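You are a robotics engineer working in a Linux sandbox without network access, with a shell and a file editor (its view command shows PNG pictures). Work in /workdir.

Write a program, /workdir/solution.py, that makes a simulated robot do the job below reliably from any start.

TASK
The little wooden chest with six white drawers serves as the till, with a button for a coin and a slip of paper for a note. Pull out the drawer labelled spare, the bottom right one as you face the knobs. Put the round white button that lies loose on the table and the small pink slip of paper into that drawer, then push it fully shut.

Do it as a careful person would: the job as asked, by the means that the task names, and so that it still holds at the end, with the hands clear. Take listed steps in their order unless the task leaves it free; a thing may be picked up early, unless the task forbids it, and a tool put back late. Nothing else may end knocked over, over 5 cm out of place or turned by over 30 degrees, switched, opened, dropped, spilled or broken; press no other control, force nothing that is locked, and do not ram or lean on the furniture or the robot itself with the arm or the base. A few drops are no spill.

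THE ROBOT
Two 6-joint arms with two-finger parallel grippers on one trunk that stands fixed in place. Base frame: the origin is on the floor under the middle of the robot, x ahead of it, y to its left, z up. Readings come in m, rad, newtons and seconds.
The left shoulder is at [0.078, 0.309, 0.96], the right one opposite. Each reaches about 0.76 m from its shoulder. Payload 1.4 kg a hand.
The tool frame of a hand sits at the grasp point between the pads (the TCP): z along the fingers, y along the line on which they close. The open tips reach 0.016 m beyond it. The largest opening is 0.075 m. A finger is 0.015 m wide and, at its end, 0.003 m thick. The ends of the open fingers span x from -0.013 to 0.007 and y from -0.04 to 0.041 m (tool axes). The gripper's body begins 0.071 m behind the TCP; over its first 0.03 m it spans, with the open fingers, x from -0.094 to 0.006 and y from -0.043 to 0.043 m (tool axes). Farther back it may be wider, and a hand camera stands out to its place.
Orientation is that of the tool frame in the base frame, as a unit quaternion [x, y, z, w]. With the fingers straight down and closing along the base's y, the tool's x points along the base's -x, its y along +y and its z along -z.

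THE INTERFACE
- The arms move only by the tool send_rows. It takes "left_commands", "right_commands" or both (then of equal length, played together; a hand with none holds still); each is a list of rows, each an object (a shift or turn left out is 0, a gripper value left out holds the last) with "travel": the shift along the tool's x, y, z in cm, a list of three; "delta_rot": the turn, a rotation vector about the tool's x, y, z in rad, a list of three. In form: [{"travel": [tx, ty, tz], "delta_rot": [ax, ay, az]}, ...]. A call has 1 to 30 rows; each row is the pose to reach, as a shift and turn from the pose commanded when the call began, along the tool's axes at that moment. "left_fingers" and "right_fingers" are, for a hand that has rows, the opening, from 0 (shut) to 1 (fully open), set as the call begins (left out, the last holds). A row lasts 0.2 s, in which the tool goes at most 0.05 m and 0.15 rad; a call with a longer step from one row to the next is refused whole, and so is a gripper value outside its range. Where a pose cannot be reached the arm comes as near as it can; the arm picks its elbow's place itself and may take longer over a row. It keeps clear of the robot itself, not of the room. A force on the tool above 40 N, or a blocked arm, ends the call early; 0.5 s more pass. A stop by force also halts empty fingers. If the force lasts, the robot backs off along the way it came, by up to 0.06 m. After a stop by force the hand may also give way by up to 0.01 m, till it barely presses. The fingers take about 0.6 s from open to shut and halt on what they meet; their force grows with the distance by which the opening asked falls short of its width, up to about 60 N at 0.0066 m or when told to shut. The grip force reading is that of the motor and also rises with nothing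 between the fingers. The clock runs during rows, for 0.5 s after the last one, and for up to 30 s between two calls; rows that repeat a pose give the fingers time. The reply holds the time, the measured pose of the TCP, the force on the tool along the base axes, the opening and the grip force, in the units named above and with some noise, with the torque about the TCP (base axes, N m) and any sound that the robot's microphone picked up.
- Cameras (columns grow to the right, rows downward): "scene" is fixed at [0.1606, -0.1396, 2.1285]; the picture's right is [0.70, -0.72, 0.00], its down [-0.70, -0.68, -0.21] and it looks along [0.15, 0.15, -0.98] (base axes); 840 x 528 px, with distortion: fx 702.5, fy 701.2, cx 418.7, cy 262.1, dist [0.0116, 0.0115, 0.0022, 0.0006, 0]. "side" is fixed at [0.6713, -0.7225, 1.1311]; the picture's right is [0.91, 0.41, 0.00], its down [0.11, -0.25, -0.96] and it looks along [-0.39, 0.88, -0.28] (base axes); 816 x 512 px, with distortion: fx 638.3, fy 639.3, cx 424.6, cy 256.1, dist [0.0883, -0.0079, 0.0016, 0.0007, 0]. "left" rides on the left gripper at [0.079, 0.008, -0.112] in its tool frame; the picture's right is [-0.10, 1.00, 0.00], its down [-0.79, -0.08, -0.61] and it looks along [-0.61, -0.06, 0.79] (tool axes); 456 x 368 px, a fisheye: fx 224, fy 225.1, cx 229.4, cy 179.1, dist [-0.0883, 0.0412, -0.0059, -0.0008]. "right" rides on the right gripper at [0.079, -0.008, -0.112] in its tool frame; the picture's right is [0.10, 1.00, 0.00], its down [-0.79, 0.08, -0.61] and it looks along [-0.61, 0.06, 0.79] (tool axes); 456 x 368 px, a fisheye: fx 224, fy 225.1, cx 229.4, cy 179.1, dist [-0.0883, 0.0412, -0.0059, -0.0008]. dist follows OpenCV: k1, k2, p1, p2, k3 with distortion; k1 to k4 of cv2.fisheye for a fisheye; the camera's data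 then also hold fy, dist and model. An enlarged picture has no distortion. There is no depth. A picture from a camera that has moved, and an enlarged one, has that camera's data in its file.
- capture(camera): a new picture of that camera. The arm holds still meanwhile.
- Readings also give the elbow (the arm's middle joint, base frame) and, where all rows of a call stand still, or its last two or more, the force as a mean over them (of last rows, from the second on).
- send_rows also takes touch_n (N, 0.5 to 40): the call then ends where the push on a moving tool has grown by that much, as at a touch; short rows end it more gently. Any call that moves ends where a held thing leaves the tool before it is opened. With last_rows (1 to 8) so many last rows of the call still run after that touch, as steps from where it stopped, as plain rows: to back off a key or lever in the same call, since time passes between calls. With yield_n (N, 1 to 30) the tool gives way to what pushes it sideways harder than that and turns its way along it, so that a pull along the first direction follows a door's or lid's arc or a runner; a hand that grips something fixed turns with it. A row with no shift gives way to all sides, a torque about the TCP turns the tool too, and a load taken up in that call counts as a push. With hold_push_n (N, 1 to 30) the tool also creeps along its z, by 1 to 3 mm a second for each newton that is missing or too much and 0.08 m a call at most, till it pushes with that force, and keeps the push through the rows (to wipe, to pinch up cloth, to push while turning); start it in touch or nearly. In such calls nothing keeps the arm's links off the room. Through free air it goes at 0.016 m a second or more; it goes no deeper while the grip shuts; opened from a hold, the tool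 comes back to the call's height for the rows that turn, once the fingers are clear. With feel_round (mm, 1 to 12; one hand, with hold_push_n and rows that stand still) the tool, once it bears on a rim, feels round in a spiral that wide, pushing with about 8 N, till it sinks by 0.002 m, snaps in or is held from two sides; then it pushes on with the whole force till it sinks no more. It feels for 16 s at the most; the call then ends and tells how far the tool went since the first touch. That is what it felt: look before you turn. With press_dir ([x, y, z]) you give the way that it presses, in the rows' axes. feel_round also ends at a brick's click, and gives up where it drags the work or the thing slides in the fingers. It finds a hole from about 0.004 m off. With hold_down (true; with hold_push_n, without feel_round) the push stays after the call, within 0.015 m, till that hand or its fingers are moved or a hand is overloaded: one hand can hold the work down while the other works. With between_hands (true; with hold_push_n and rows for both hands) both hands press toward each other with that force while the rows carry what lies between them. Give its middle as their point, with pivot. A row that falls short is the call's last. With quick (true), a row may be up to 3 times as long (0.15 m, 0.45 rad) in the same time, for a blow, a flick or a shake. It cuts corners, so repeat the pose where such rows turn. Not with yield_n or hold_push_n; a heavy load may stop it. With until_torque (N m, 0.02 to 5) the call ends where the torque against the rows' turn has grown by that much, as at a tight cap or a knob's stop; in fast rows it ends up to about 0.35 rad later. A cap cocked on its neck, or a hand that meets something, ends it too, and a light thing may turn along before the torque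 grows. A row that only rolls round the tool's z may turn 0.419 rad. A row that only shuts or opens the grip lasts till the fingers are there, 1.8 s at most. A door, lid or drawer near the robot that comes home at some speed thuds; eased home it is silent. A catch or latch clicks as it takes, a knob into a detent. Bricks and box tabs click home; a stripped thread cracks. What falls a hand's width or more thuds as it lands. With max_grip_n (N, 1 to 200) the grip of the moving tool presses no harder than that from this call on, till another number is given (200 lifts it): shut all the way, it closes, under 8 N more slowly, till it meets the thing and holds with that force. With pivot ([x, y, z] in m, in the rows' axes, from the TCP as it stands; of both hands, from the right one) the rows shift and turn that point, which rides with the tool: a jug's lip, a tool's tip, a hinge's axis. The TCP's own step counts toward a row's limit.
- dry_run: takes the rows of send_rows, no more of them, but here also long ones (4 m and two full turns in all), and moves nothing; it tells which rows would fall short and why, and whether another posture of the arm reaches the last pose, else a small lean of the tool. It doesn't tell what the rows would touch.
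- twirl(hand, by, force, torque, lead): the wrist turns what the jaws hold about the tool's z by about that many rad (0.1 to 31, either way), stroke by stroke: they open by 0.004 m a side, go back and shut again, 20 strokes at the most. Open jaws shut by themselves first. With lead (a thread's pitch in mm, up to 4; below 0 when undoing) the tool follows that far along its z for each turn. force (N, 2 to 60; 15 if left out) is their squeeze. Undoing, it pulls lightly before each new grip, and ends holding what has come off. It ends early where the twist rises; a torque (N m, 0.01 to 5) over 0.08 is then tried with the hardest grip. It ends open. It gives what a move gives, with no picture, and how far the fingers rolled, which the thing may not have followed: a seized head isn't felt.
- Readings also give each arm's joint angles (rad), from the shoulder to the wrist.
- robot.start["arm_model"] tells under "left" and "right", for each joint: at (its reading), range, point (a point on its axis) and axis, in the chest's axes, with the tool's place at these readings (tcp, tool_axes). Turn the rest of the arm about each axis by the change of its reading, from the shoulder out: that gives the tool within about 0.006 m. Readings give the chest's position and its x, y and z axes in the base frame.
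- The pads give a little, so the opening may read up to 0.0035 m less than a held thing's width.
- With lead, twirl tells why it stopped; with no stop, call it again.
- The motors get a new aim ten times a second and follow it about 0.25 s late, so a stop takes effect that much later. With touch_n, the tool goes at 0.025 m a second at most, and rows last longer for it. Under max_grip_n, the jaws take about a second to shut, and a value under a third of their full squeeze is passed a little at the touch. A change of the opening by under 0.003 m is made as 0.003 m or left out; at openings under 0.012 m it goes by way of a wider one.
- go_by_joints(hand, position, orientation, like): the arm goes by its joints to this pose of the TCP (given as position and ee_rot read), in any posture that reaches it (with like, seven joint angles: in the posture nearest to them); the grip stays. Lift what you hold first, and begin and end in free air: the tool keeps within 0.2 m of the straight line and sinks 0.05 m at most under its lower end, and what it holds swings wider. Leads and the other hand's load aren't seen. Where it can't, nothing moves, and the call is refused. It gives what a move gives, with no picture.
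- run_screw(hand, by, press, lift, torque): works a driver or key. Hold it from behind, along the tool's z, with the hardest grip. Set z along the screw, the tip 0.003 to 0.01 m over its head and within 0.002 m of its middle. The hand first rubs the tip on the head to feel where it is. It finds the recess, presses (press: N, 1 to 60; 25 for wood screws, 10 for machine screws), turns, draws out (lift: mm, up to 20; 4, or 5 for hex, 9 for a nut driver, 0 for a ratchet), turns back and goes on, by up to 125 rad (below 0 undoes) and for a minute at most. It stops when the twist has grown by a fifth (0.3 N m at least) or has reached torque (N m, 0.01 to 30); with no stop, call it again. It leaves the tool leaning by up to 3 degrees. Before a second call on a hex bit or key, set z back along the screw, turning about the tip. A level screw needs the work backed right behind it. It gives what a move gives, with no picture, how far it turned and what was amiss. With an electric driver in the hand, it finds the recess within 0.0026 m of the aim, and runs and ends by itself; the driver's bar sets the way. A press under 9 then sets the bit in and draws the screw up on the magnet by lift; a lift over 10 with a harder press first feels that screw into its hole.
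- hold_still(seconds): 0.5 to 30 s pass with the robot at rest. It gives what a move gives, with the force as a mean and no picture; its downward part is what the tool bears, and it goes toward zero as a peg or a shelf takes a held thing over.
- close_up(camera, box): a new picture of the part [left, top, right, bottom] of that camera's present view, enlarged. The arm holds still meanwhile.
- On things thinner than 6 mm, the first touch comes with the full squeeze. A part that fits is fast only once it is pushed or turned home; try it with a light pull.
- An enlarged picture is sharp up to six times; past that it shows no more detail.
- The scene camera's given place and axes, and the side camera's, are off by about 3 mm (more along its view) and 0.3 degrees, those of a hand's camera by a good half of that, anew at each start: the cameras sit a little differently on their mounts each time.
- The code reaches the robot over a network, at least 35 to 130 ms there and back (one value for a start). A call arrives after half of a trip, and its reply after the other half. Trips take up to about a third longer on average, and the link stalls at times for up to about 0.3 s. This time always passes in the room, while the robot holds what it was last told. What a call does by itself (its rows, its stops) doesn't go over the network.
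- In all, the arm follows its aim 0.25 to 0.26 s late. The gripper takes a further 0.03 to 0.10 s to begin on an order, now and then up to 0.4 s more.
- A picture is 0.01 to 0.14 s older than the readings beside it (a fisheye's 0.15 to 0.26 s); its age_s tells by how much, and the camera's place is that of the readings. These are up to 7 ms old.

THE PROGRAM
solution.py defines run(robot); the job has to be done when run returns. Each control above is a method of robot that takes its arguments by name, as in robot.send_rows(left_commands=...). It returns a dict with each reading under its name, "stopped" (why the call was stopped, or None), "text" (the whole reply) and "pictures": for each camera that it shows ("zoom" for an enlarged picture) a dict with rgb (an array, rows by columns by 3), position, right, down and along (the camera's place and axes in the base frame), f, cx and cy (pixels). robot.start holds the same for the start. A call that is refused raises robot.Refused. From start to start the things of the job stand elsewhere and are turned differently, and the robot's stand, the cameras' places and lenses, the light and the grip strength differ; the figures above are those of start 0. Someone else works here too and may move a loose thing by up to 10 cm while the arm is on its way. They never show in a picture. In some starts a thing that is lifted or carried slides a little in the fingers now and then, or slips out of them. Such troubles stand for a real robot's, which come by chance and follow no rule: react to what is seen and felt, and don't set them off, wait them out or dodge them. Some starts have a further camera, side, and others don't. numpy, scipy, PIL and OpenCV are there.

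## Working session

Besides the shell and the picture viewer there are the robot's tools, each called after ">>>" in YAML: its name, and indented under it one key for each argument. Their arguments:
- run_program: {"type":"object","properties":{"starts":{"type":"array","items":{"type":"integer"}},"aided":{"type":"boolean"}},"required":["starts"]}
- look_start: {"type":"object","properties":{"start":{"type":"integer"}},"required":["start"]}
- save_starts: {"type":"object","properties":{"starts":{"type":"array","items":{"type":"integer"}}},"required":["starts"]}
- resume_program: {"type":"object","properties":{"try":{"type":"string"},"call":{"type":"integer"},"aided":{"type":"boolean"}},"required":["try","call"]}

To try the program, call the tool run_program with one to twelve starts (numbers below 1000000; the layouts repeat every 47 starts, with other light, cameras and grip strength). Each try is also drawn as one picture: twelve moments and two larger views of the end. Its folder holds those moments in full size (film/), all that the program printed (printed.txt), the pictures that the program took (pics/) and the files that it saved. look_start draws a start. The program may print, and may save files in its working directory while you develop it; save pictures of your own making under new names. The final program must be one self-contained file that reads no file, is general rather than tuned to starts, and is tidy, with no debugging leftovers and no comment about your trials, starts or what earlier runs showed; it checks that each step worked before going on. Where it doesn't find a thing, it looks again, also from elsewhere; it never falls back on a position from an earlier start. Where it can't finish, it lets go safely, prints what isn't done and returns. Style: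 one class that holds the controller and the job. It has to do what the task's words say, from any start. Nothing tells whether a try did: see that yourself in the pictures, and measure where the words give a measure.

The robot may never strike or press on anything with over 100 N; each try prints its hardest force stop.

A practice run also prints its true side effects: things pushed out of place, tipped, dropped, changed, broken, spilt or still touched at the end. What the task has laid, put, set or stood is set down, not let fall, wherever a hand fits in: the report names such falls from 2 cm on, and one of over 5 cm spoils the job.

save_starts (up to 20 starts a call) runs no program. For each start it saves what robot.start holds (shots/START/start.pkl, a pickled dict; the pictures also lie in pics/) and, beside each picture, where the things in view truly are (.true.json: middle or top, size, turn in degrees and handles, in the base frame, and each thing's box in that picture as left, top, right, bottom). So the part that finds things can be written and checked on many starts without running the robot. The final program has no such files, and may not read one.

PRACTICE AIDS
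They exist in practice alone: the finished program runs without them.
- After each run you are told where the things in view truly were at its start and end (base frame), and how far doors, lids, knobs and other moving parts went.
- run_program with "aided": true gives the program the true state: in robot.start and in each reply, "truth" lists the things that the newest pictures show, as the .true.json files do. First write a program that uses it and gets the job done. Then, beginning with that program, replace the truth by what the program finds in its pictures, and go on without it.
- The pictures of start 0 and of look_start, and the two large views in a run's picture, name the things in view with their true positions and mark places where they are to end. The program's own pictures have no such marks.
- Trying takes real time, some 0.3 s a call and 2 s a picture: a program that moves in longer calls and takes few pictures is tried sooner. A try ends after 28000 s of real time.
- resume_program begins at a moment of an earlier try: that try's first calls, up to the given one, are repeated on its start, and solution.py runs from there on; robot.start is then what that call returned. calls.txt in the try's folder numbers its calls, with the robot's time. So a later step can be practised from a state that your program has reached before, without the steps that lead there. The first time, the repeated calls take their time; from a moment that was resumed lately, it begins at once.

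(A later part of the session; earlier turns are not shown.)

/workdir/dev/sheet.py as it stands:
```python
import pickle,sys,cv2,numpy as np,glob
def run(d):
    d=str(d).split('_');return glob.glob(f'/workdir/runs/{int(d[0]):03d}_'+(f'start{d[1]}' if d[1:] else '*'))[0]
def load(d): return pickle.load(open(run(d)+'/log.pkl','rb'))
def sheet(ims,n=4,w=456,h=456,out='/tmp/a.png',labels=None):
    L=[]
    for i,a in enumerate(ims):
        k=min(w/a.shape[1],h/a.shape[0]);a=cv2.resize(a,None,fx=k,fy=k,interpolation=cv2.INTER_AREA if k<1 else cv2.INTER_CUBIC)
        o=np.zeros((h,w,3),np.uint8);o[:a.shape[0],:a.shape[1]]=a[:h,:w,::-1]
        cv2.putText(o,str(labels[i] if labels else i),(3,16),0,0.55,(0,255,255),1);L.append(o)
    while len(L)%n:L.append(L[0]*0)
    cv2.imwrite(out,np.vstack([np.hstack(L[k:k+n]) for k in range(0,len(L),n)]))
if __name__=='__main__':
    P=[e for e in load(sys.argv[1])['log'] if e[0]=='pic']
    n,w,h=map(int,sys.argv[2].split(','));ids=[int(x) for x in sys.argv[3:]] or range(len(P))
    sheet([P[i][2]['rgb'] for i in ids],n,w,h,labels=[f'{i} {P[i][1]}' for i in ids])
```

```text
truly, at the start (base frame, m): spare drawer middle [0.459, 0.03, 0.782], slid to 0.0 (shut 0.0, open 0.095); button middle [0.523, -0.169, 0.762], turned 90.0 degrees; pink offcut of collage paper middle [0.276, 0.035, 0.761], its own corners [[0.276, 0.006, 0.76], [0.301, 0.05, 0.76], [0.275, 0.065, 0.76], [0.25, 0.021, 0.76]], 100% lying open; brown offcut of collage paper middle [0.283, 0.545, 0.761], its own corners [[0.263, 0.523, 0.76], [0.311, 0.538, 0.76], [0.302, 0.566, 0.76], [0.254, 0.552, 0.76]], 100% lying open; papered torso middle [0.171, 0.517, 0.766], turned -45.0 degrees; pearl flourish middle [0.23, 0.611, 0.762], turned -45.0 degrees; buds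 drawer middle [0.312, 0.177, 0.838], slid to 0.0 (shut 0.0, open 0.095); white torso middle [0.118, 0.57, 0.766], turned -45.0 degrees; pearl flourish middle [0.201, 0.64, 0.762], turned -45.0 degrees; buttons drawer middle [0.459, 0.03, 0.838], slid to 0.0 (shut 0.0, open 0.095); peach-rose dress form middle [0.503, 0.361, 0.779], turned -38.0 degrees; glue sticks drawer middle [0.312, 0.177, 0.782], slid to 0.0 (shut 0.0, open 0.095); flourish card middle [0.187, 0.654, 0.76], turned -45.0 degrees; pearl-trimmed dress form middle [0.581, 0.315, 0.872], turned -57.0 degrees; blossoms drawer middle [0.386, 0.103, 0.838], slid to 0.0 (shut 0.0, open 0.095); rhinestone flourish middle [0.172, 0.669, 0.762], turned -45.0 degrees
truly, at the end (base frame, m): spare drawer middle [0.459, 0.03, 0.782], slid to -0.0 (shut 0.0, open 0.095); button middle [0.461, 0.031, 0.773], turned 74.0 degrees; pink offcut of collage paper middle [0.467, 0.022, 0.774], its own corners [[0.459, -0.006, 0.773], [0.495, 0.029, 0.773], [0.474, 0.05, 0.774], [0.438, 0.016, 0.774]], 100% lying open; buttons drawer middle [0.459, 0.03, 0.838], slid to 0.0 (shut 0.0, open 0.095); brown offcut of collage paper middle [0.283, 0.545, 0.761], its own corners [[0.263, 0.523, 0.76], [0.311, 0.538, 0.76], [0.302, 0.566, 0.76], [0.254, 0.552, 0.76]], 100% lying open; papered torso middle [0.171, 0.517, 0.766], turned -45.0 degrees; blossoms drawer middle [0.386, 0.103, 0.838], slid to 0.0 (shut 0.0, open 0.095); pearl flourish middle [0.23, 0.611, 0.762], turned -45.0 degrees; white paper rose middle [0.627, 0.018, 0.772], turned -180.0 degrees; buds drawer middle [0.312, 0.177, 0.838], slid to 0.0 (shut 0.0, open 0.095); trim chest middle [0.399, 0.117, 0.819], turned -45.0 degrees; cameos drawer middle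 [0.386, 0.103, 0.782], slid to 0.0 (shut 0.0, open 0.095); white paper rose middle [0.66, -0.016, 0.772], turned -82.0 degrees; white torso middle [0.118, 0.57, 0.766], turned -45.0 degrees; pearl flourish middle [0.201, 0.64, 0.762], turned -45.0 degrees; peach-rose dress form middle [0.503, 0.361, 0.779], turned -38.0 degrees
truly, parts that move: spare drawer slides from 0 (shut) to 95 (open) mm: 0 at the start, 0 to 95 on the way, -0 at the end; buds drawer slides from 0 (shut) to 95 (open) mm: 0 at the start, 0 to 0 on the way, 0 at the end; buttons drawer slides from 0 (shut) to 95 (open) mm: 0 at the start, 0 to 0 on the way, 0 at the end; glue sticks drawer slides from 0 (shut) to 95 (open) mm: 0 at the start, 0 to 0 on the way, 0 at the end; blossoms drawer slides from 0 (shut) to 95 (open) mm: 0 at the start, 0 to 0 on the way, 0 at the end; cameos drawer slides from 0 (shut) to 95 (open) mm: 0 at the start, 0 to 0 on the way, 0 at the end
Done: the button and the slip are in the drawer, and it is shut.

start 3118: the program ran to its end; ended at 248 s after 178 calls; force stops 0; side effects: none; picture: runs/043_start3118/film.png
truly, at the start (base frame, m): spare drawer middle [0.426, 0.063, 0.782], slid to 0.0 (shut 0.0, open 0.095); button middle [0.417, -0.154, 0.762], turned -106.0 degrees; pink offcut of collage paper middle [0.24, 0.071, 0.761], its own corners [[0.241, 0.042, 0.76], [0.266, 0.085, 0.76], [0.24, 0.1, 0.76], [0.215, 0.057, 0.76]], 100% lying open; brown offcut of collage paper middle [0.247, 0.58, 0.761], its own corners [[0.228, 0.558, 0.76], [0.276, 0.573, 0.76], [0.267, 0.601, 0.76], [0.219, 0.587, 0.76]], 100% lying open; papered torso middle [0.136, 0.553, 0.766], turned -45.0 degrees; buds drawer middle [0.278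, 0.208, 0.838], slid to 0.0003 (shut 0.0, open 0.095); peach-rose dress form middle [0.468, 0.396, 0.779], turned -38.0 degrees; pearl flourish middle [0.195, 0.646, 0.762], turned -45.0 degrees; pearl-trimmed dress form middle [0.546, 0.35, 0.872], turned -57.0 degrees; glue sticks drawer middle [0.278, 0.208, 0.782], slid to 0.0003 (shut 0.0, open 0.095); white torso middle [0.082, 0.606, 0.766], turned -45.0 degrees; pearl flourish middle [0.166, 0.675, 0.762], turned -45.0 degrees; kraft paper sheet middle [0.499, 0.414, 0.761], its own corners [[0.183, 0.433, 0.76], [0.528, 0.087, 0.76], [0.826, 0.385, 0.76], [0.481, 0.73, 0.76]], 100% lying open; flourish card middle [0.152, 0.689, 0.76], turned -45.0 degrees; trim chest middle [0.366, 0.149, 0.819], turned -45.0 degrees; rhinestone flourish middle [0.137, 0.704, 0.762], turned -45.0 degrees
truly, at the end (base frame, m): spare drawer middle [0.426, 0.063, 0.782], slid to 0.0 (shut 0.0, open 0.095); button middle [0.423, 0.061, 0.773], turned -128.0 degrees; pink offcut of collage paper middle [0.442, 0.066, 0.773], its own corners [[0.439, 0.037, 0.772], [0.47, 0.077, 0.771], [0.446, 0.095, 0.771], [0.416, 0.056, 0.776]], 100% lying open; buttons drawer middle [0.426, 0.063, 0.838], slid to 0.0 (shut 0.0, open 0.095); brown offcut of collage paper middle [0.247, 0.58, 0.761], its own corners [[0.228, 0.558, 0.76], [0.276, 0.573, 0.76], [0.267, 0.601, 0.76], [0.219, 0.587, 0.76]], 100% lying open; blossoms drawer middle [0.352, 0.136, 0.838], slid to 0.0001 (shut 0.0, open 0.095); papered torso middle [0.136, 0.553, 0.766], turned -45.0 degrees; buds drawer middle [0.278, 0.208, 0.838], slid to 0.0003 (shut 0.0, open 0.095); white paper rose middle [0.592, 0.053, 0.772], turned -180.0 degrees; trim chest middle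 [0.366, 0.149, 0.819], turned -45.0 degrees; white paper rose middle [0.625, 0.019, 0.772], turned -82.0 degrees; peach-rose dress form middle [0.468, 0.396, 0.779], turned -38.0 degrees; cameos drawer middle [0.352, 0.136, 0.782], slid to 0.0001 (shut 0.0, open 0.095); pearl flourish middle [0.195, 0.646, 0.762], turned -45.0 degrees; pearl-trimmed dress form middle [0.546, 0.35, 0.872], turned -57.0 degrees; green rose tray middle [0.626, 0.053, 0.767], turned -45.0 degrees
truly, parts that move: spare drawer slides from 0 (shut) to 95 (open) mm: 0 at the start, 0 to 93.2 on the way, 0 at the end; buds drawer slides from 0 (shut) to 95 (open) mm: 0.3 at the start, 0.3 to 0.3 on the way, 0.3 at the end; glue sticks drawer slides from 0 (shut) to 95 (open) mm: 0.3 at the start, 0.3 to 0.3 on the way, 0.3 at the end; buttons drawer slides from 0 (shut) to 95 (open) mm: 0 at the start, 0 to 0 on the way, 0 at the end; blossoms drawer slides from 0 (shut) to 95 (open) mm: 0.1 at the start, 0.1 to 0.1 on the way, 0.1 at the end; cameos drawer slides from 0 (shut) to 95 (open) mm: 0.1 at the start, 0.1 to 0.1 on the way, 0.1 at the end
Done: the button and the slip are in the drawer, and it is shut.

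start 3120: the program ran to its end; ended at 242 s after 185 calls; force stops 0; side effects: none; picture: runs/043_start3120/film.png
truly, at the start (base frame, m): spare drawer middle [0.459, 0.03, 0.782], slid to 0.0 (shut 0.0, open 0.095); button middle [0.434, -0.165, 0.762], turned -48.0 degrees; pink offcut of collage paper middle [0.276, 0.035, 0.761], its own corners [[0.276, 0.006, 0.76], [0.301, 0.05, 0.76], [0.275, 0.065, 0.76], [0.25, 0.021, 0.76]], 100% lying open; buds drawer middle [0.312, 0.177, 0.838], slid to 0.0 (shut 0.0, open 0.095); blossoms drawer middle [0.386, 0.103, 0.838], slid to 0.0 (shut 0.0, open 0.095); trim chest middle [0.399, 0.117, 0.819], turned -45.0 degrees; glue sticks drawer middle [0.312, 0.177, 0.782], slid to 0.0 (shut 0.0, open 0.095); cameos drawer middle [0.386, 0.103, 0.782], slid to 0.0 (shut 0.0, open 0.095); buttons drawer middle [0.459, 0.03, 0.838], slid to 0.0 (shut 0.0, open 0.095); pearl-trimmed dress form middle [0.581, 0.315, 0.872], turned -57.0 degrees; peach-rose dress form middle [0.503, 0.361, 0.779], turned -38.0 degrees; white paper rose middle [0.627, 0.018, 0.772], turned -180.0 degrees
truly, at the end (base frame, m): spare drawer middle [0.46, 0.03, 0.782], slid to 0.0 (shut 0.0, open 0.095); button middle [0.461, 0.032, 0.773], turned -66.0 degrees; pink offcut of collage paper middle [0.476, 0.028, 0.774], its own corners [[0.469, -0.001, 0.772], [0.504, 0.035, 0.771], [0.483, 0.056, 0.774], [0.447, 0.021, 0.776]], 100% lying open; buttons drawer middle [0.46, 0.03, 0.838], slid to 0.0 (shut 0.0, open 0.095); brown offcut of collage paper middle [0.283, 0.545, 0.761], its own corners [[0.263, 0.523, 0.76], [0.311, 0.538, 0.76], [0.302, 0.566, 0.76], [0.254, 0.552, 0.76]], 100% lying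 open; papered torso middle [0.171, 0.517, 0.766], turned -45.0 degrees; blossoms drawer middle [0.386, 0.103, 0.838], slid to 0.0 (shut 0.0, open 0.095); pearl flourish middle [0.23, 0.611, 0.762], turned -45.0 degrees; white torso middle [0.118, 0.57, 0.766], turned -45.0 degrees; trim chest middle [0.4, 0.117, 0.819], turned -45.0 degrees; white paper rose middle [0.627, 0.018, 0.772], turned -180.0 degrees; cameos drawer middle [0.386, 0.103, 0.782], slid to 0.0 (shut 0.0, open 0.095); white paper rose middle [0.66, -0.016, 0.772], turned -82.0 degrees; pearl flourish middle [0.201, 0.64, 0.762], turned -45.0 degrees; buds drawer middle [0.312, 0.177, 0.838], slid to 0.0 (shut 0.0, open 0.095); flourish card middle [0.187, 0.654, 0.76], turned -45.0 degrees
truly, parts that move: spare drawer slides from 0 (shut) to 95 (open) mm: 0 at the start, 0 to 95 on the way, 0 at the end; buds drawer slides from 0 (shut) to 95 (open) mm: 0 at the start, 0 to 0 on the way, 0 at the end; blossoms drawer slides from 0 (shut) to 95 (open) mm: 0 at the start, 0 to 0 on the way, 0 at the end; glue sticks drawer slides from 0 (shut) to 95 (open) mm: 0 at the start, 0 to 0 on the way, 0 at the end; cameos drawer slides from 0 (shut) to 95 (open) mm: 0 at the start, 0 to 0 on the way, 0 at the end; buttons drawer slides from 0 (shut) to 95 (open) mm: 0 at the start, 0 to 0 on the way, 0 at the end
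Done: the button and the slip are in the drawer, and it is shut.

start 3122: the program ran to its end; ended at 264 s after 194 calls; force stops 0; side effects: none; picture: runs/043_start3122/film.png
truly, at the start (base frame, m): spare drawer middle [0.459, 0.03, 0.782], slid to 0.0 (shut 0.0, open 0.095); button middle [0.43, -0.124, 0.762], turned -49.0 degrees; pink offcut of collage paper middle [0.276, 0.035, 0.761], its own corners [[0.276, 0.006, 0.76], [0.301, 0.05, 0.76], [0.275, 0.065, 0.76], [0.25, 0.021, 0.76]], 100% lying open; brown offcut of collage paper middle [0.283, 0.545, 0.761], its own corners [[0.263, 0.523, 0.76], [0.311, 0.538, 0.76], [0.302, 0.566, 0.76], [0.254, 0.552, 0.76]], 100% lying open; buttons drawer middle [0.459, 0.03, 0.838], slid to 0.0 (shut 0.0, open 0.095); papered torso middle [0.171, 0.517, 0.766], turned -45.0 degrees; blossoms drawer middle [0.386, 0.103, 0.838], slid to 0.0 (shut 0.0, open 0.095); pearl flourish middle [0.23, 0.611, 0.762], turned -45.0 degrees; buds drawer middle [0.312, 0.177, 0.838], slid to 0.0 (shut 0.0, open 0.095); white torso middle [0.118, 0.57, 0.766], turned -45.0 degrees; pearl flourish middle [0.201, 0.64, 0.762], turned -45.0 degrees; trim chest middle [0.399, 0.117, 0.819], turned -45.0 degrees; cameos drawer middle [0.386, 0.103, 0.782], slid to 0.0 (shut 0.0, open 0.095); peach-rose dress form middle [0.503, 0.361, 0.779], turned -38.0 degrees; flourish card middle [0.187, 0.654, 0.76], turned -45.0 degrees; glue sticks drawer middle [0.312, 0.177, 0.782], slid to 0.0 (shut 0.0, open 0.095)
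truly, at the end (base frame, m): spare drawer middle [0.459, 0.03, 0.782], slid to -0.0 (shut 0.0, open 0.095); button middle [0.458, 0.03, 0.773], turned -88.0 degrees; pink offcut of collage paper middle [0.475, 0.029, 0.774], its own corners [[0.468, 0.001, 0.773], [0.503, 0.037, 0.771], [0.482, 0.058, 0.773], [0.447, 0.022, 0.775]], 100% lying open; buttons drawer middle [0.459, 0.03, 0.838], slid to 0.0 (shut 0.0, open 0.095); blossoms drawer middle [0.386, 0.103, 0.838], slid to 0.0 (shut 0.0, open 0.095); brown offcut of collage paper middle [0.283, 0.545, 0.761], its own corners [[0.263, 0.523, 0.76], [0.311, 0.538, 0.76], [0.302, 0.566, 0.76], [0.254, 0.552, 0.76]], 100% lying open; papered torso middle [0.171, 0.517, 0.766], turned -45.0 degrees; trim chest middle [0.399, 0.117, 0.819], turned -45.0 degrees; white paper rose middle [0.627, 0.018, 0.772], turned -180.0 degrees; cameos drawer middle [0.386, 0.103, 0.782], slid to 0.0 (shut 0.0, open 0.095); white paper rose middle [0.66, -0.016, 0.772], turned -82.0 degrees; pearl flourish middle [0.23, 0.611, 0.762], turned -45.0 degrees; buds drawer middle [0.312, 0.177, 0.838], slid to 0.0 (shut 0.0, open 0.095); white torso middle [0.118, 0.57, 0.766], turned -45.0 degrees; green rose tray middle [0.661, 0.018, 0.767], turned -45.0 degrees; pearl flourish middle [0.201, 0.64, 0.762], turned -45.0 degrees
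truly, parts that move: spare drawer slides from 0 (shut) to 95 (open) mm: 0 at the start, 0 to 94.9 on the way, -0 at the end; buttons drawer slides from 0 (shut) to 95 (open) mm: 0 at the start, 0 to 0 on the way, 0 at the end; blossoms drawer slides from 0 (shut) to 95 (open) mm: 0 at the start, 0 to 0 on the way, 0 at the end; buds drawer slides from 0 (shut) to 95 (open) mm: 0 at the start, 0 to 0 on the way, 0 at the end; cameos drawer slides from 0 (shut) to 95 (open) mm: 0 at the start, 0 to 0 on the way, 0 at the end; glue sticks drawer slides from 0 (shut) to 95 (open) mm: 0 at the start, 0 to 0 on the way, 0 at the end
Done: the button and the slip are in the drawer, and it is shut.

start 3130: the program ran to its end; ended at 281 s after 216 calls; force stops 0; side effects: none; picture: runs/043_start3130/film.png
truly, at the start (base frame, m): spare drawer middle [0.459, 0.03, 0.782], slid to 0.0 (shut 0.0, open 0.095); button middle [0.417, -0.124, 0.762], turned 49.0 degrees; pink offcut of collage paper middle [0.276, 0.035, 0.761], its own corners [[0.276, 0.006, 0.76], [0.301, 0.05, 0.76], [0.275, 0.065, 0.76], [0.25, 0.021, 0.76]], 100% lying open; buds drawer middle [0.312, 0.177, 0.838], slid to 0.0 (shut 0.0, open 0.095); blossoms drawer middle [0.386, 0.103, 0.838], slid to 0.0 (shut 0.0, open 0.095); trim chest middle [0.399, 0.117, 0.819], turned -45.0 degrees; glue sticks drawer middle [0.312, 0.177, 0.782], slid to 0.0 (shut 0.0, open 0.095); cameos drawer middle [0.386, 0.103, 0.782], slid to 0.0 (shut 0.0, open 0.095); buttons drawer middle [0.459, 0.03, 0.838], slid to 0.0 (shut 0.0, open 0.095); pearl-trimmed dress form middle [0.581, 0.315, 0.872], turned -57.0 degrees; white paper rose middle [0.627, 0.018, 0.772], turned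 -180.0 degrees; peach-rose dress form middle [0.503, 0.361, 0.779], turned -38.0 degrees; white paper rose middle [0.66, -0.016, 0.772], turned -82.0 degrees
truly, at the end (base frame, m): spare drawer middle [0.46, 0.03, 0.782], slid to 0.0 (shut 0.0, open 0.095); button middle [0.459, 0.031, 0.773], turned 10.0 degrees; pink offcut of collage paper middle [0.461, 0.025, 0.774], its own corners [[0.455, -0.003, 0.773], [0.489, 0.033, 0.773], [0.467, 0.054, 0.774], [0.433, 0.017, 0.774]], 100% lying open; buttons drawer middle [0.46, 0.03, 0.838], slid to 0.0 (shut 0.0, open 0.095); button middle [0.475, 0.045, 0.829], turned 115.0 degrees; brown offcut of collage paper middle [0.283, 0.545, 0.761], its own corners [[0.263, 0.523, 0.76], [0.311, 0.538, 0.76], [0.302, 0.566, 0.76], [0.254, 0.552, 0.76]], 100% lying open; papered torso middle [0.171, 0.517, 0.766], turned -45.0 degrees; blossoms drawer middle [0.386, 0.103, 0.838], slid to 0.0 (shut 0.0, open 0.095); pearl flourish middle [0.23, 0.611, 0.762], turned -45.0 degrees; white torso middle [0.118, 0.57, 0.766], turned -45.0 degrees; trim chest middle [0.4, 0.117, 0.819], turned -45.0 degrees; white paper rose middle [0.627, 0.018, 0.772], turned -180.0 degrees; cameos drawer middle [0.386, 0.103, 0.782], slid to 0.0 (shut 0.0, open 0.095); pearl flourish middle [0.201, 0.64, 0.762], turned -45.0 degrees; white paper rose middle [0.66, -0.016, 0.772], turned -82.0 degrees; buds drawer middle [0.312, 0.177, 0.838], slid to 0.0 (shut 0.0, open 0.095)
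truly, parts that move: spare drawer slides from 0 (shut) to 95 (open) mm: 0 at the start, 0 to 92.2 on the way, 0 at the end; buds drawer slides from 0 (shut) to 95 (open) mm: 0 at the start, 0 to 0 on the way, 0 at the end; blossoms drawer slides from 0 (shut) to 95 (open) mm: 0 at the start, 0 to 0 on the way, 0 at the end; glue sticks drawer slides from 0 (shut) to 95 (open) mm: 0 at the start, 0 to 0 on the way, 0 at the end; cameos drawer slides from 0 (shut) to 95 (open) mm: 0 at the start, 0 to 0 on the way, 0 at the end; buttons drawer slides from 0 (shut) to 95 (open) mm: 0 at the start, 0 to 0 on the way, 0 at the end
Done: the button and the slip are in the drawer, and it is shut.

start 3132: the program ran to its end; ended at 230 s after 173 calls; force stops 0; side effects: none; picture: runs/043_start3132/film.png
truly, at the start (base frame, m): spare drawer middle [0.459, 0.03, 0.782], slid to 0.0 (shut 0.0, open 0.095); button middle [0.506, -0.12, 0.762], turned 176.0 degrees; pink offcut of collage paper middle [0.276, 0.035, 0.761], its own corners [[0.276, 0.006, 0.76], [0.301, 0.05, 0.76], [0.275, 0.065, 0.76], [0.25, 0.021, 0.76]], 100% lying open; brown offcut of collage paper middle [0.283, 0.545, 0.761], its own corners [[0.263, 0.523, 0.76], [0.311, 0.538, 0.76], [0.302, 0.566, 0.76], [0.254, 0.552, 0.76]], 100% lying open; papered torso middle [0.171, 0.517, 0.766], turned -45.0 degrees; buttons drawer middle [0.459, 0.03, 0.838], slid to 0.0 (shut 0.0, open 0.095); pearl flourish middle [0.23, 0.611, 0.762], turned -45.0 degrees; buds drawer middle [0.312, 0.177, 0.838], slid to 0.0 (shut 0.0, open 0.095); white torso middle [0.118, 0.57, 0.766], turned -45.0 degrees; blossoms drawer middle [0.386, 0.103, 0.838], slid to 0.0 (shut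 0.0, open 0.095); pearl flourish middle [0.201, 0.64, 0.762], turned -45.0 degrees; peach-rose dress form middle [0.503, 0.361, 0.779], turned -38.0 degrees; flourish card middle [0.187, 0.654, 0.76], turned -45.0 degrees; glue sticks drawer middle [0.312, 0.177, 0.782], slid to 0.0 (shut 0.0, open 0.095); rhinestone flourish middle [0.172, 0.669, 0.762], turned -45.0 degrees; trim chest middle [0.399, 0.117, 0.819], turned -45.0 degrees
truly, at the end (base frame, m): spare drawer middle [0.46, 0.03, 0.782], slid to -0.0 (shut 0.0, open 0.095); button middle [0.456, 0.026, 0.773], turned 156.0 degrees; pink offcut of collage paper middle [0.474, 0.031, 0.774], its own corners [[0.467, 0.003, 0.774], [0.502, 0.039, 0.771], [0.481, 0.06, 0.772], [0.446, 0.024, 0.776]], 100% lying open; buttons drawer middle [0.46, 0.03, 0.838], slid to 0.0 (shut 0.0, open 0.095); brown offcut of collage paper middle [0.283, 0.545, 0.761], its own corners [[0.263, 0.523, 0.76], [0.311, 0.538, 0.76], [0.302, 0.566, 0.76], [0.254, 0.552, 0.76]], 100% lying open; papered torso middle [0.171, 0.517, 0.766], turned -45.0 degrees; blossoms drawer middle [0.386, 0.103, 0.838], slid to 0.0 (shut 0.0, open 0.095); pearl flourish middle [0.23, 0.611, 0.762], turned -45.0 degrees; trim chest middle [0.4, 0.117, 0.819], turned -45.0 degrees; white paper rose middle [0.627, 0.018, 0.772], turned -180.0 degrees; cameos drawer middle [0.386, 0.103, 0.782], slid to 0.0 (shut 0.0, open 0.095); white paper rose middle [0.66, -0.016, 0.772], turned -82.0 degrees; buds drawer middle [0.312, 0.177, 0.838], slid to 0.0 (shut 0.0, open 0.095); white torso middle [0.118, 0.57, 0.766], turned -45.0 degrees; pearl flourish middle [0.201, 0.64, 0.762], turned -45.0 degrees; green rose tray middle [0.661, 0.018,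 0.767], turned -45.0 degrees
truly, parts that move: spare drawer slides from 0 (shut) to 95 (open) mm: 0 at the start, 0 to 92.1 on the way, -0 at the end; buttons drawer slides from 0 (shut) to 95 (open) mm: 0 at the start, 0 to 0 on the way, 0 at the end; buds drawer slides from 0 (shut) to 95 (open) mm: 0 at the start, 0 to 0 on the way, 0 at the end; blossoms drawer slides from 0 (shut) to 95 (open) mm: 0 at the start, 0 to 0 on the way, 0 at the end; glue sticks drawer slides from 0 (shut) to 95 (open) mm: 0 at the start, 0 to 0 on the way, 0 at the end; cameos drawer slides from 0 (shut) to 95 (open) mm: 0 at the start, 0 to 0 on the way, 0 at the end
Done: the button and the slip are in the drawer, and it is shut.

start 3137: the program ran to its end; ended at 331 s after 244 calls; force stops 0; side effects: none; picture: runs/043_start3137/film.png
truly, at the start (base frame, m): spare drawer middle [0.459, 0.03, 0.782], slid to 0.0 (shut 0.0, open 0.095); button middle [0.557, -0.219, 0.762], turned 112.0 degrees; pink offcut of collage paper middle [0.276, 0.035, 0.761], its own corners [[0.276, 0.006, 0.76], [0.301, 0.05, 0.76], [0.275, 0.065, 0.76], [0.25, 0.021, 0.76]], 100% lying open; brown offcut of collage paper middle [0.283, 0.544, 0.761], its own corners [[0.263, 0.523, 0.76], [0.311, 0.537, 0.76], [0.302, 0.566, 0.76], [0.255, 0.552, 0.76]], 100% lying open; papered torso middle [0.171, 0.517, 0.766], turned -45.0 degrees; buds drawer middle [0.312, 0.177, 0.838], slid to 0.0 (shut 0.0, open 0.095); pearl flourish middle [0.23, 0.611, 0.762], turned -45.0 degrees; peach-rose dress form middle [0.504, 0.361, 0.779], turned -38.0 degrees; white torso middle [0.118, 0.57, 0.766], turned -45.0 degrees; glue sticks drawer middle [0.312, 0.177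, 0.782], slid to 0.0 (shut 0.0, open 0.095); pearl flourish middle [0.201, 0.64, 0.762], turned -45.0 degrees; pearl-trimmed dress form middle [0.581, 0.314, 0.872], turned -57.0 degrees; buttons drawer middle [0.459, 0.03, 0.838], slid to 0.0 (shut 0.0, open 0.095); flourish card middle [0.187, 0.654, 0.76], turned -45.0 degrees; kraft paper sheet middle [0.534, 0.379, 0.761], its own corners [[0.218, 0.398, 0.76], [0.564, 0.052, 0.76], [0.861, 0.35, 0.76], [0.516, 0.695, 0.76]], 100% lying open; rhinestone flourish middle [0.172, 0.669, 0.762], turned -45.0 degrees
truly, at the end (base frame, m): spare drawer middle [0.459, 0.029, 0.782], slid to 0.0 (shut 0.0, open 0.095); button middle [0.463, 0.034, 0.773], turned 68.0 degrees; pink offcut of collage paper middle [0.465, 0.026, 0.774], its own corners [[0.463, -0.003, 0.772], [0.492, 0.038, 0.773], [0.468, 0.055, 0.774], [0.439, 0.015, 0.774]], 100% lying open; buttons drawer middle [0.459, 0.029, 0.838], slid to 0.0 (shut 0.0, open 0.095); brown offcut of collage paper middle [0.283, 0.544, 0.761], its own corners [[0.263, 0.523, 0.76], [0.311, 0.537, 0.76], [0.302, 0.566, 0.76], [0.255, 0.552, 0.76]], 100% lying open; papered torso middle [0.171, 0.517, 0.766], turned -45.0 degrees; blossoms drawer middle [0.386, 0.103, 0.838], slid to 0.0 (shut 0.0, open 0.095); buds drawer middle [0.312, 0.176, 0.838], slid to 0.0 (shut 0.0, open 0.095); trim chest middle [0.4, 0.117, 0.819], turned -45.0 degrees; white paper rose middle [0.627, 0.018, 0.772], turned -180.0 degrees; pearl flourish middle [0.23, 0.611, 0.762], turned -45.0 degrees; cameos drawer middle [0.386, 0.103, 0.782], slid to 0.0 (shut 0.0, open 0.095); white paper rose middle [0.66, -0.016, 0.772], turned -82.0 degrees; peach-rose dress form middle [0.504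, 0.361, 0.779], turned -38.0 degrees; white torso middle [0.118, 0.57, 0.766], turned -45.0 degrees; green rose tray middle [0.661, 0.018, 0.767], turned -45.0 degrees
truly, parts that move: spare drawer slides from 0 (shut) to 95 (open) mm: 0 at the start, 0 to 95 on the way, 0 at the end; buds drawer slides from 0 (shut) to 95 (open) mm: 0 at the start, 0 to 0 on the way, 0 at the end; glue sticks drawer slides from 0 (shut) to 95 (open) mm: 0 at the start, 0 to 0 on the way, 0 at the end; buttons drawer slides from 0 (shut) to 95 (open) mm: 0 at the start, 0 to 0 on the way, 0 at the end; blossoms drawer slides from 0 (shut) to 95 (open) mm: 0 at the start, 0 to 0 on the way, 0 at the end; cameos drawer slides from 0 (shut) to 95 (open) mm: 0 at the start, 0 to 0 on the way, 0 at the end
The hand has lost the button; looking for it.
The hand has lost the button; looking for it.
Done: the button and the slip are in the drawer, and it is shut.

start 3144: the program ran to its end; ended at 235 s after 175 calls; force stops 0; side effects: none; picture: runs/043_start3144/film.png
truly, at the start (base frame, m): spare drawer middle [0.459, 0.03, 0.782], slid to 0.0 (shut 0.0, open 0.095); button middle [0.493, -0.235, 0.762], turned 11.0 degrees; pink offcut of collage paper middle [0.276, 0.035, 0.761], its own corners [[0.276, 0.006, 0.76], [0.301, 0.05, 0.76], [0.275, 0.065, 0.76], [0.25, 0.021, 0.76]], 100% lying open; brown offcut of collage paper middle [0.283, 0.545, 0.761], its own corners [[0.263, 0.523, 0.76], [0.311, 0.538, 0.76], [0.302, 0.566, 0.76], [0.254, 0.552, 0.76]], 100% lying open; papered torso middle [0.171, 0.517, 0.766], turned -45.0 degrees; buds drawer middle [0.312, 0.177, 0.838], slid to 0.0 (shut 0.0, open 0.095); pearl flourish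 middle [0.23, 0.611, 0.762], turned -45.0 degrees; buttons drawer middle [0.459, 0.03, 0.838], slid to 0.0 (shut 0.0, open 0.095); peach-rose dress form middle [0.503, 0.361, 0.779], turned -38.0 degrees; white torso middle [0.118, 0.57, 0.766], turned -45.0 degrees; pearl flourish middle [0.201, 0.64, 0.762], turned -45.0 degrees; glue sticks drawer middle [0.312, 0.177, 0.782], slid to 0.0 (shut 0.0, open 0.095); blossoms drawer middle [0.386, 0.103, 0.838], slid to 0.0 (shut 0.0, open 0.095); pearl-trimmed dress form middle [0.581, 0.315, 0.872], turned -57.0 degrees; flourish card middle [0.187, 0.654, 0.76], turned -45.0 degrees; kraft paper sheet middle [0.534, 0.379, 0.761], its own corners [[0.218, 0.398, 0.76], [0.564, 0.052, 0.76], [0.861, 0.35, 0.76], [0.516, 0.695, 0.76]], 100% lying open
truly, at the end (base frame, m): spare drawer middle [0.459, 0.03, 0.782], slid to 0.0 (shut 0.0, open 0.095); button middle [0.458, 0.031, 0.773], turned -4.0 degrees; pink offcut of collage paper middle [0.478, 0.03, 0.774], its own corners [[0.471, 0.002, 0.771], [0.506, 0.037, 0.771], [0.485, 0.058, 0.774], [0.45, 0.023, 0.777]], 100% lying open; buttons drawer middle [0.459, 0.03, 0.838], slid to 0.0 (shut 0.0, open 0.095); brown offcut of collage paper middle [0.283, 0.545, 0.761], its own corners [[0.263, 0.523, 0.76], [0.311, 0.538, 0.76], [0.302, 0.566, 0.76], [0.254, 0.552, 0.76]], 100% lying open; papered torso middle [0.171, 0.517, 0.766], turned -45.0 degrees; blossoms drawer middle [0.386, 0.103, 0.838], slid to 0.0 (shut 0.0, open 0.095); buds drawer middle [0.312, 0.177, 0.838], slid to 0.0 (shut 0.0, open 0.095); white paper rose middle [0.627, 0.018, 0.772], turned -180.0 degrees; trim chest middle [0.399, 0.117, 0.819], turned -45.0 degrees; pearl flourish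 middle [0.23, 0.611, 0.762], turned -45.0 degrees; cameos drawer middle [0.386, 0.103, 0.782], slid to 0.0 (shut 0.0, open 0.095); white paper rose middle [0.66, -0.016, 0.772], turned -82.0 degrees; peach-rose dress form middle [0.503, 0.361, 0.779], turned -38.0 degrees; white torso middle [0.118, 0.57, 0.766], turned -45.0 degrees; pearl flourish middle [0.201, 0.64, 0.762], turned -45.0 degrees
truly, parts that move: spare drawer slides from 0 (shut) to 95 (open) mm: 0 at the start, 0 to 93.4 on the way, 0 at the end; buds drawer slides from 0 (shut) to 95 (open) mm: 0 at the start, 0 to 0 on the way, 0 at the end; buttons drawer slides from 0 (shut) to 95 (open) mm: 0 at the start, 0 to 0 on the way, 0 at the end; glue sticks drawer slides from 0 (shut) to 95 (open) mm: 0 at the start, 0 to 0 on the way, 0 at the end; blossoms drawer slides from 0 (shut) to 95 (open) mm: 0 at the start, 0 to 0 on the way, 0 at the end; cameos drawer slides from 0 (shut) to 95 (open) mm: 0 at the start, 0 to 0 on the way, 0 at the end
Done: the button and the slip are in the drawer, and it is shut.

start 3146: the program ran to its end; ended at 229 s after 164 calls; force stops 0; side effects: none; picture: runs/043_start3146/film.png
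truly, at the start (base frame, m): spare drawer middle [0.459, 0.03, 0.782], slid to 0.0 (shut 0.0, open 0.095); button middle [0.472, -0.117, 0.762], turned -129.0 degrees; pink offcut of collage paper middle [0.276, 0.035, 0.761], its own corners [[0.276, 0.006, 0.76], [0.301, 0.05, 0.76], [0.275, 0.065, 0.76], [0.25, 0.021, 0.76]], 100% lying open; buds drawer middle [0.312, 0.177, 0.838], slid to 0.0 (shut 0.0, open 0.095); blossoms drawer middle [0.386, 0.103, 0.838], slid to 0.0 (shut 0.0, open 0.095); trim chest middle [0.399, 0.117, 0.819], turned -45.0 degrees; glue sticks drawer middle [0.312, 0.177, 0.782], slid to 0.0 (shut 0.0, open 0.095); cameos drawer middle [0.386, 0.103, 0.782], slid to 0.0 (shut 0.0, open 0.095); buttons drawer middle [0.459, 0.03, 0.838], slid to 0.0 (shut 0.0, open 0.095); pearl-trimmed dress form middle [0.581, 0.315, 0.872], turned -57.0 degrees; peach-rose dress form middle [0.503, 0.361, 0.779], turned -38.0 degrees; white paper rose middle [0.627, 0.018, 0.772], turned -180.0 degrees
truly, at the end (base frame, m): spare drawer middle [0.459, 0.03, 0.782], slid to 0.0 (shut 0.0, open 0.095); button middle [0.455, 0.026, 0.773], turned -118.0 degrees; pink offcut of collage paper middle [0.472, 0.033, 0.774], its own corners [[0.468, 0.004, 0.774], [0.5, 0.042, 0.771], [0.477, 0.061, 0.771], [0.445, 0.023, 0.776]], 100% lying open; buttons drawer middle [0.459, 0.03, 0.838], slid to 0.0 (shut 0.0, open 0.095); brown offcut of collage paper middle [0.283, 0.545, 0.761], its own corners [[0.263, 0.523, 0.76], [0.311, 0.538, 0.76], [0.302, 0.566, 0.76], [0.254, 0.552, 0.76]], 100% lying open; papered torso middle [0.171, 0.517, 0.766], turned -45.0 degrees; blossoms drawer middle [0.386, 0.103, 0.838], slid to 0.0 (shut 0.0, open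 0.095); pearl flourish middle [0.23, 0.611, 0.762], turned -45.0 degrees; trim chest middle [0.399, 0.117, 0.819], turned -45.0 degrees; white paper rose middle [0.627, 0.018, 0.772], turned -180.0 degrees; white torso middle [0.118, 0.57, 0.766], turned -45.0 degrees; cameos drawer middle [0.386, 0.103, 0.782], slid to 0.0 (shut 0.0, open 0.095); white paper rose middle [0.66, -0.016, 0.772], turned -82.0 degrees; pearl flourish middle [0.201, 0.64, 0.762], turned -45.0 degrees; buds drawer middle [0.312, 0.177, 0.838], slid to 0.0 (shut 0.0, open 0.095); flourish card middle [0.187, 0.654, 0.76], turned -45.0 degrees
truly, parts that move: spare drawer slides from 0 (shut) to 95 (open) mm: 0 at the start, 0 to 92.6 on the way, 0 at the end; buds drawer slides from 0 (shut) to 95 (open) mm: 0 at the start, 0 to 0 on the way, 0 at the end; blossoms drawer slides from 0 (shut) to 95 (open) mm: 0 at the start, 0 to 0 on the way, 0 at the end; glue sticks drawer slides from 0 (shut) to 95 (open) mm: 0 at the start, 0 to 0 on the way, 0 at the end; cameos drawer slides from 0 (shut) to 95 (open) mm: 0 at the start, 0 to 0 on the way, 0 at the end; buttons drawer slides from 0 (shut) to 95 (open) mm: 0 at the start, 0 to 0 on the way, 0 at the end
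Done: the button and the slip are in the drawer, and it is shut.
```

```bash
cd /workdir && ls runs/043_start3137/pics | grep png | tr '\n' ' '; echo; sed -n 55,175p runs/043_start3137/calls.txt | awk '{printf "%s:%s:%s  ", $1,$2,substr($4,1,5)}'
```

```text
000_left.png 000_right.png 000_scene.png 000_side.png 001_scene.png 005_zoom.png 009_zoom.png 012_zoom.png 013_zoom.png 017_zoom.png 018_right.png 021_zoom.png 022_right.png 026_zoom.png 027_right.png 028_zoom.png 031_zoom.png 032_right.png 033_zoom.png 037_zoom.png 038_zoom.png 070_zoom.png 071_zoom.png 076_zoom.png 099_zoom.png 100_zoom.png 104_zoom.png 105_zoom.png 123_zoom.png 124_zoom.png 127_zoom.png 128_zoom.png 132_zoom.png 133_zoom.png 136_zoom.png 137_zoom.png 141_zoom.png 142_right.png 143_zoom.png 146_zoom.png 147_zoom.png 164_zoom.png 165_zoom.png 168_zoom.png 169_zoom.png 172_zoom.png 173_zoom.png 177_zoom.png 178_zoom.png 181_zoom.png 182_right.png 183_zoom.png 187_zoom.png 188_zoom.png 199_zoom.png 212_zoom.png 213_zoom.png 217_zoom.png 218_zoom.png 229_zoom.png 230_zoom.png 234_zoom.png 245_zoom.png 260_zoom.png 261_zoom.png 266_zoom.png 277_zoom.png 278_zoom.png 281_zoom.png 
55:70.4:send_  56:71.4:send_  57:72.5:hold_  58:72.7:close  59:72.8:close  60:77.6:send_  61:79.4:send_  62:80.6:hold_  63:80.7:close  64:82.5:send_  65:83.4:send_  66:84.2:send_  67:85.0:send_  68:86.5:send_  69:87.3:send_  70:88.1:send_  71:89.0:send_  72:89.8:send_  73:91.7:send_  74:94.5:send_  75:95.9:send_  76:97.4:send_  77:99.0:send_  78:101.3:send_  79:103.7:send_  80:105.4:send_  81:106.5:hold_  82:106.6:close  83:107.1:close  84:109.6:send_  85:110.7:hold_  86:110.8:close  87:111.5:close  88:113.2:send_  89:114.4:send_  90:116.3:send_  91:118.3:send_  92:120.7:send_  93:123.3:send_  94:124.5:send_  95:127.2:send_  96:128.0:send_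  97:130.1:send_  98:131.9:send_  99:133.6:send_  100:134.7:hold_  101:134.8:close  102:135.9:close  103:137.6:send_  104:138.7:hold_  105:138.8:close  106:139.6:close  107:141.5:send_  108:142.6:hold_  109:142.8:close  110:143.5:close  111:147.1:send_  112:148.2:hold_  113:148.4:close  114:149.2:close  115:150.9:send_  116:152.1:hold_  117:152.2:close  118:153.1:captu  119:153.5:close  120:156.0:send_  121:157.1:hold_  122:157.2:close  123:157.8:close  124:159.7:send_  125:160.9:send_  126:162.5:send_  127:164.8:send_  128:166.9:send_  129:169.5:send_  130:170.7:send_  131:173.3:send_  132:174.1:send_  133:176.5:send_  134:178.3:send_  135:179.9:send_  136:181.1:hold_  137:181.2:close  138:182.2:close  139:183.9:send_  140:185.0:hold_  141:185.1:close  142:186.1:close  143:188.0:send_  144:189.1:hold_  145:189.3:close  146:190.1:close  147:193.6:send_  148:194.7:hold_  149:194.8:close  150:195.8:close  151:197.5:send_  152:198.6:hold_  153:198.8:close  154:199.6:captu  155:199.9:close  156:202.4:send_  157:203.5:hold_  158:203.6:close  159:204.2:close  160:206.2:send_  161:207.4:send_  162:209.1:send_  163:211.2:send_  164:213.0:send_  165:215.1:send_  166:217.9:send_  167:218.8:send_  168:219.9:hold_  169:220.0:close  170:221.6:send_  171:223.1:send_  172:224.5:send_  173:225.5:send_  174:226.9:send_  175:228.2:send_  
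```

View /workdir/runs/043_start3137/film.png

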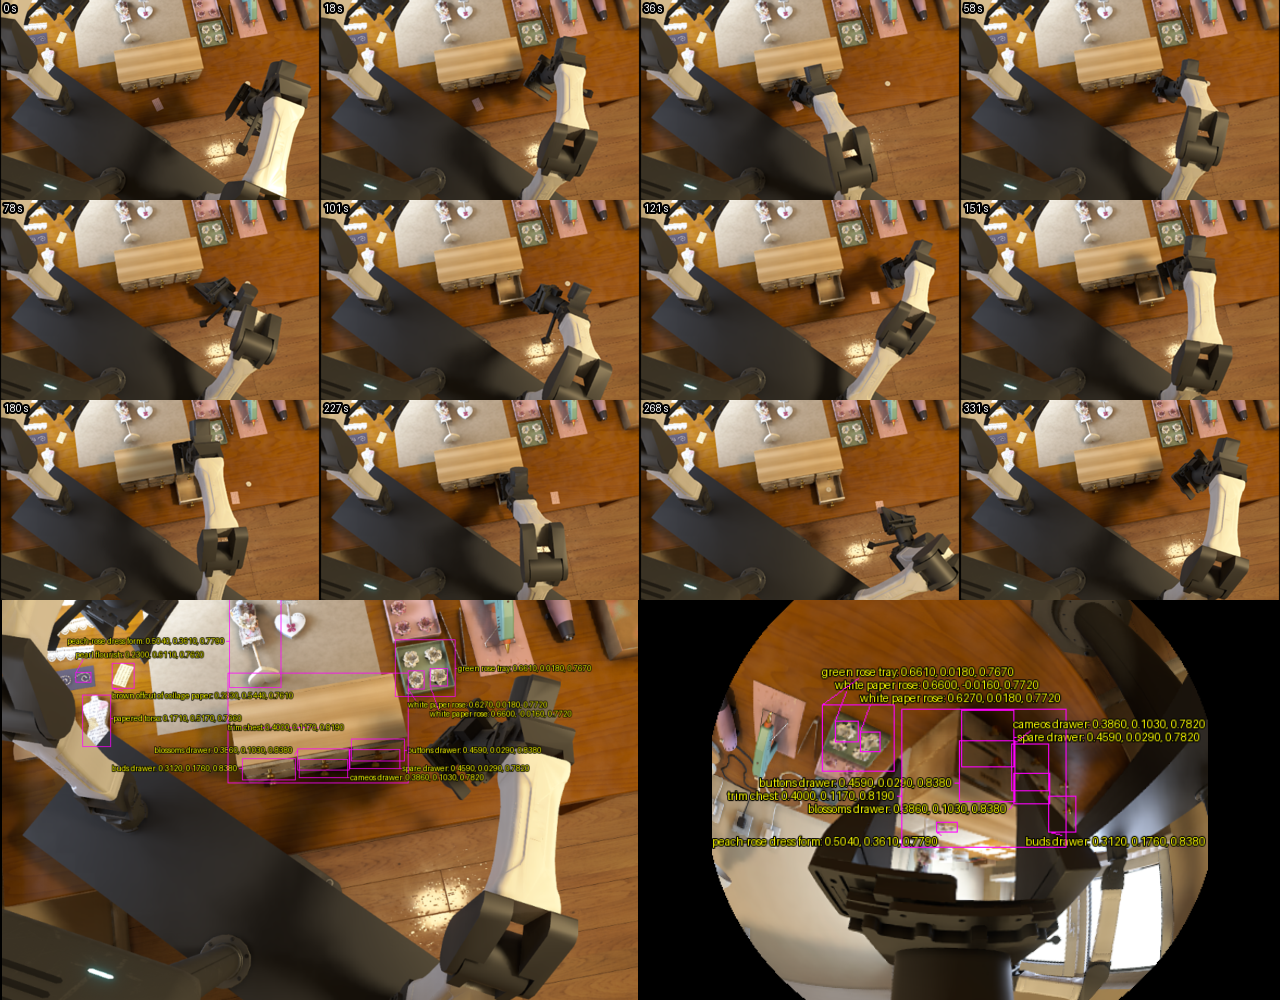

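```bash
cd /workdir && python - <<'E'
import sys;sys.path.insert(0,'dev')
from sheet import sheet
import cv2
n=['104_zoom','105_zoom','143_zoom','147_zoom','183_zoom','188_zoom','199_zoom','213_zoom']
sheet([cv2.imread(f'runs/043_start3137/pics/{x}.png')[:,:,::-1] for x in n],4,380,330,labels=n)
E
```

```text
(no output)
```

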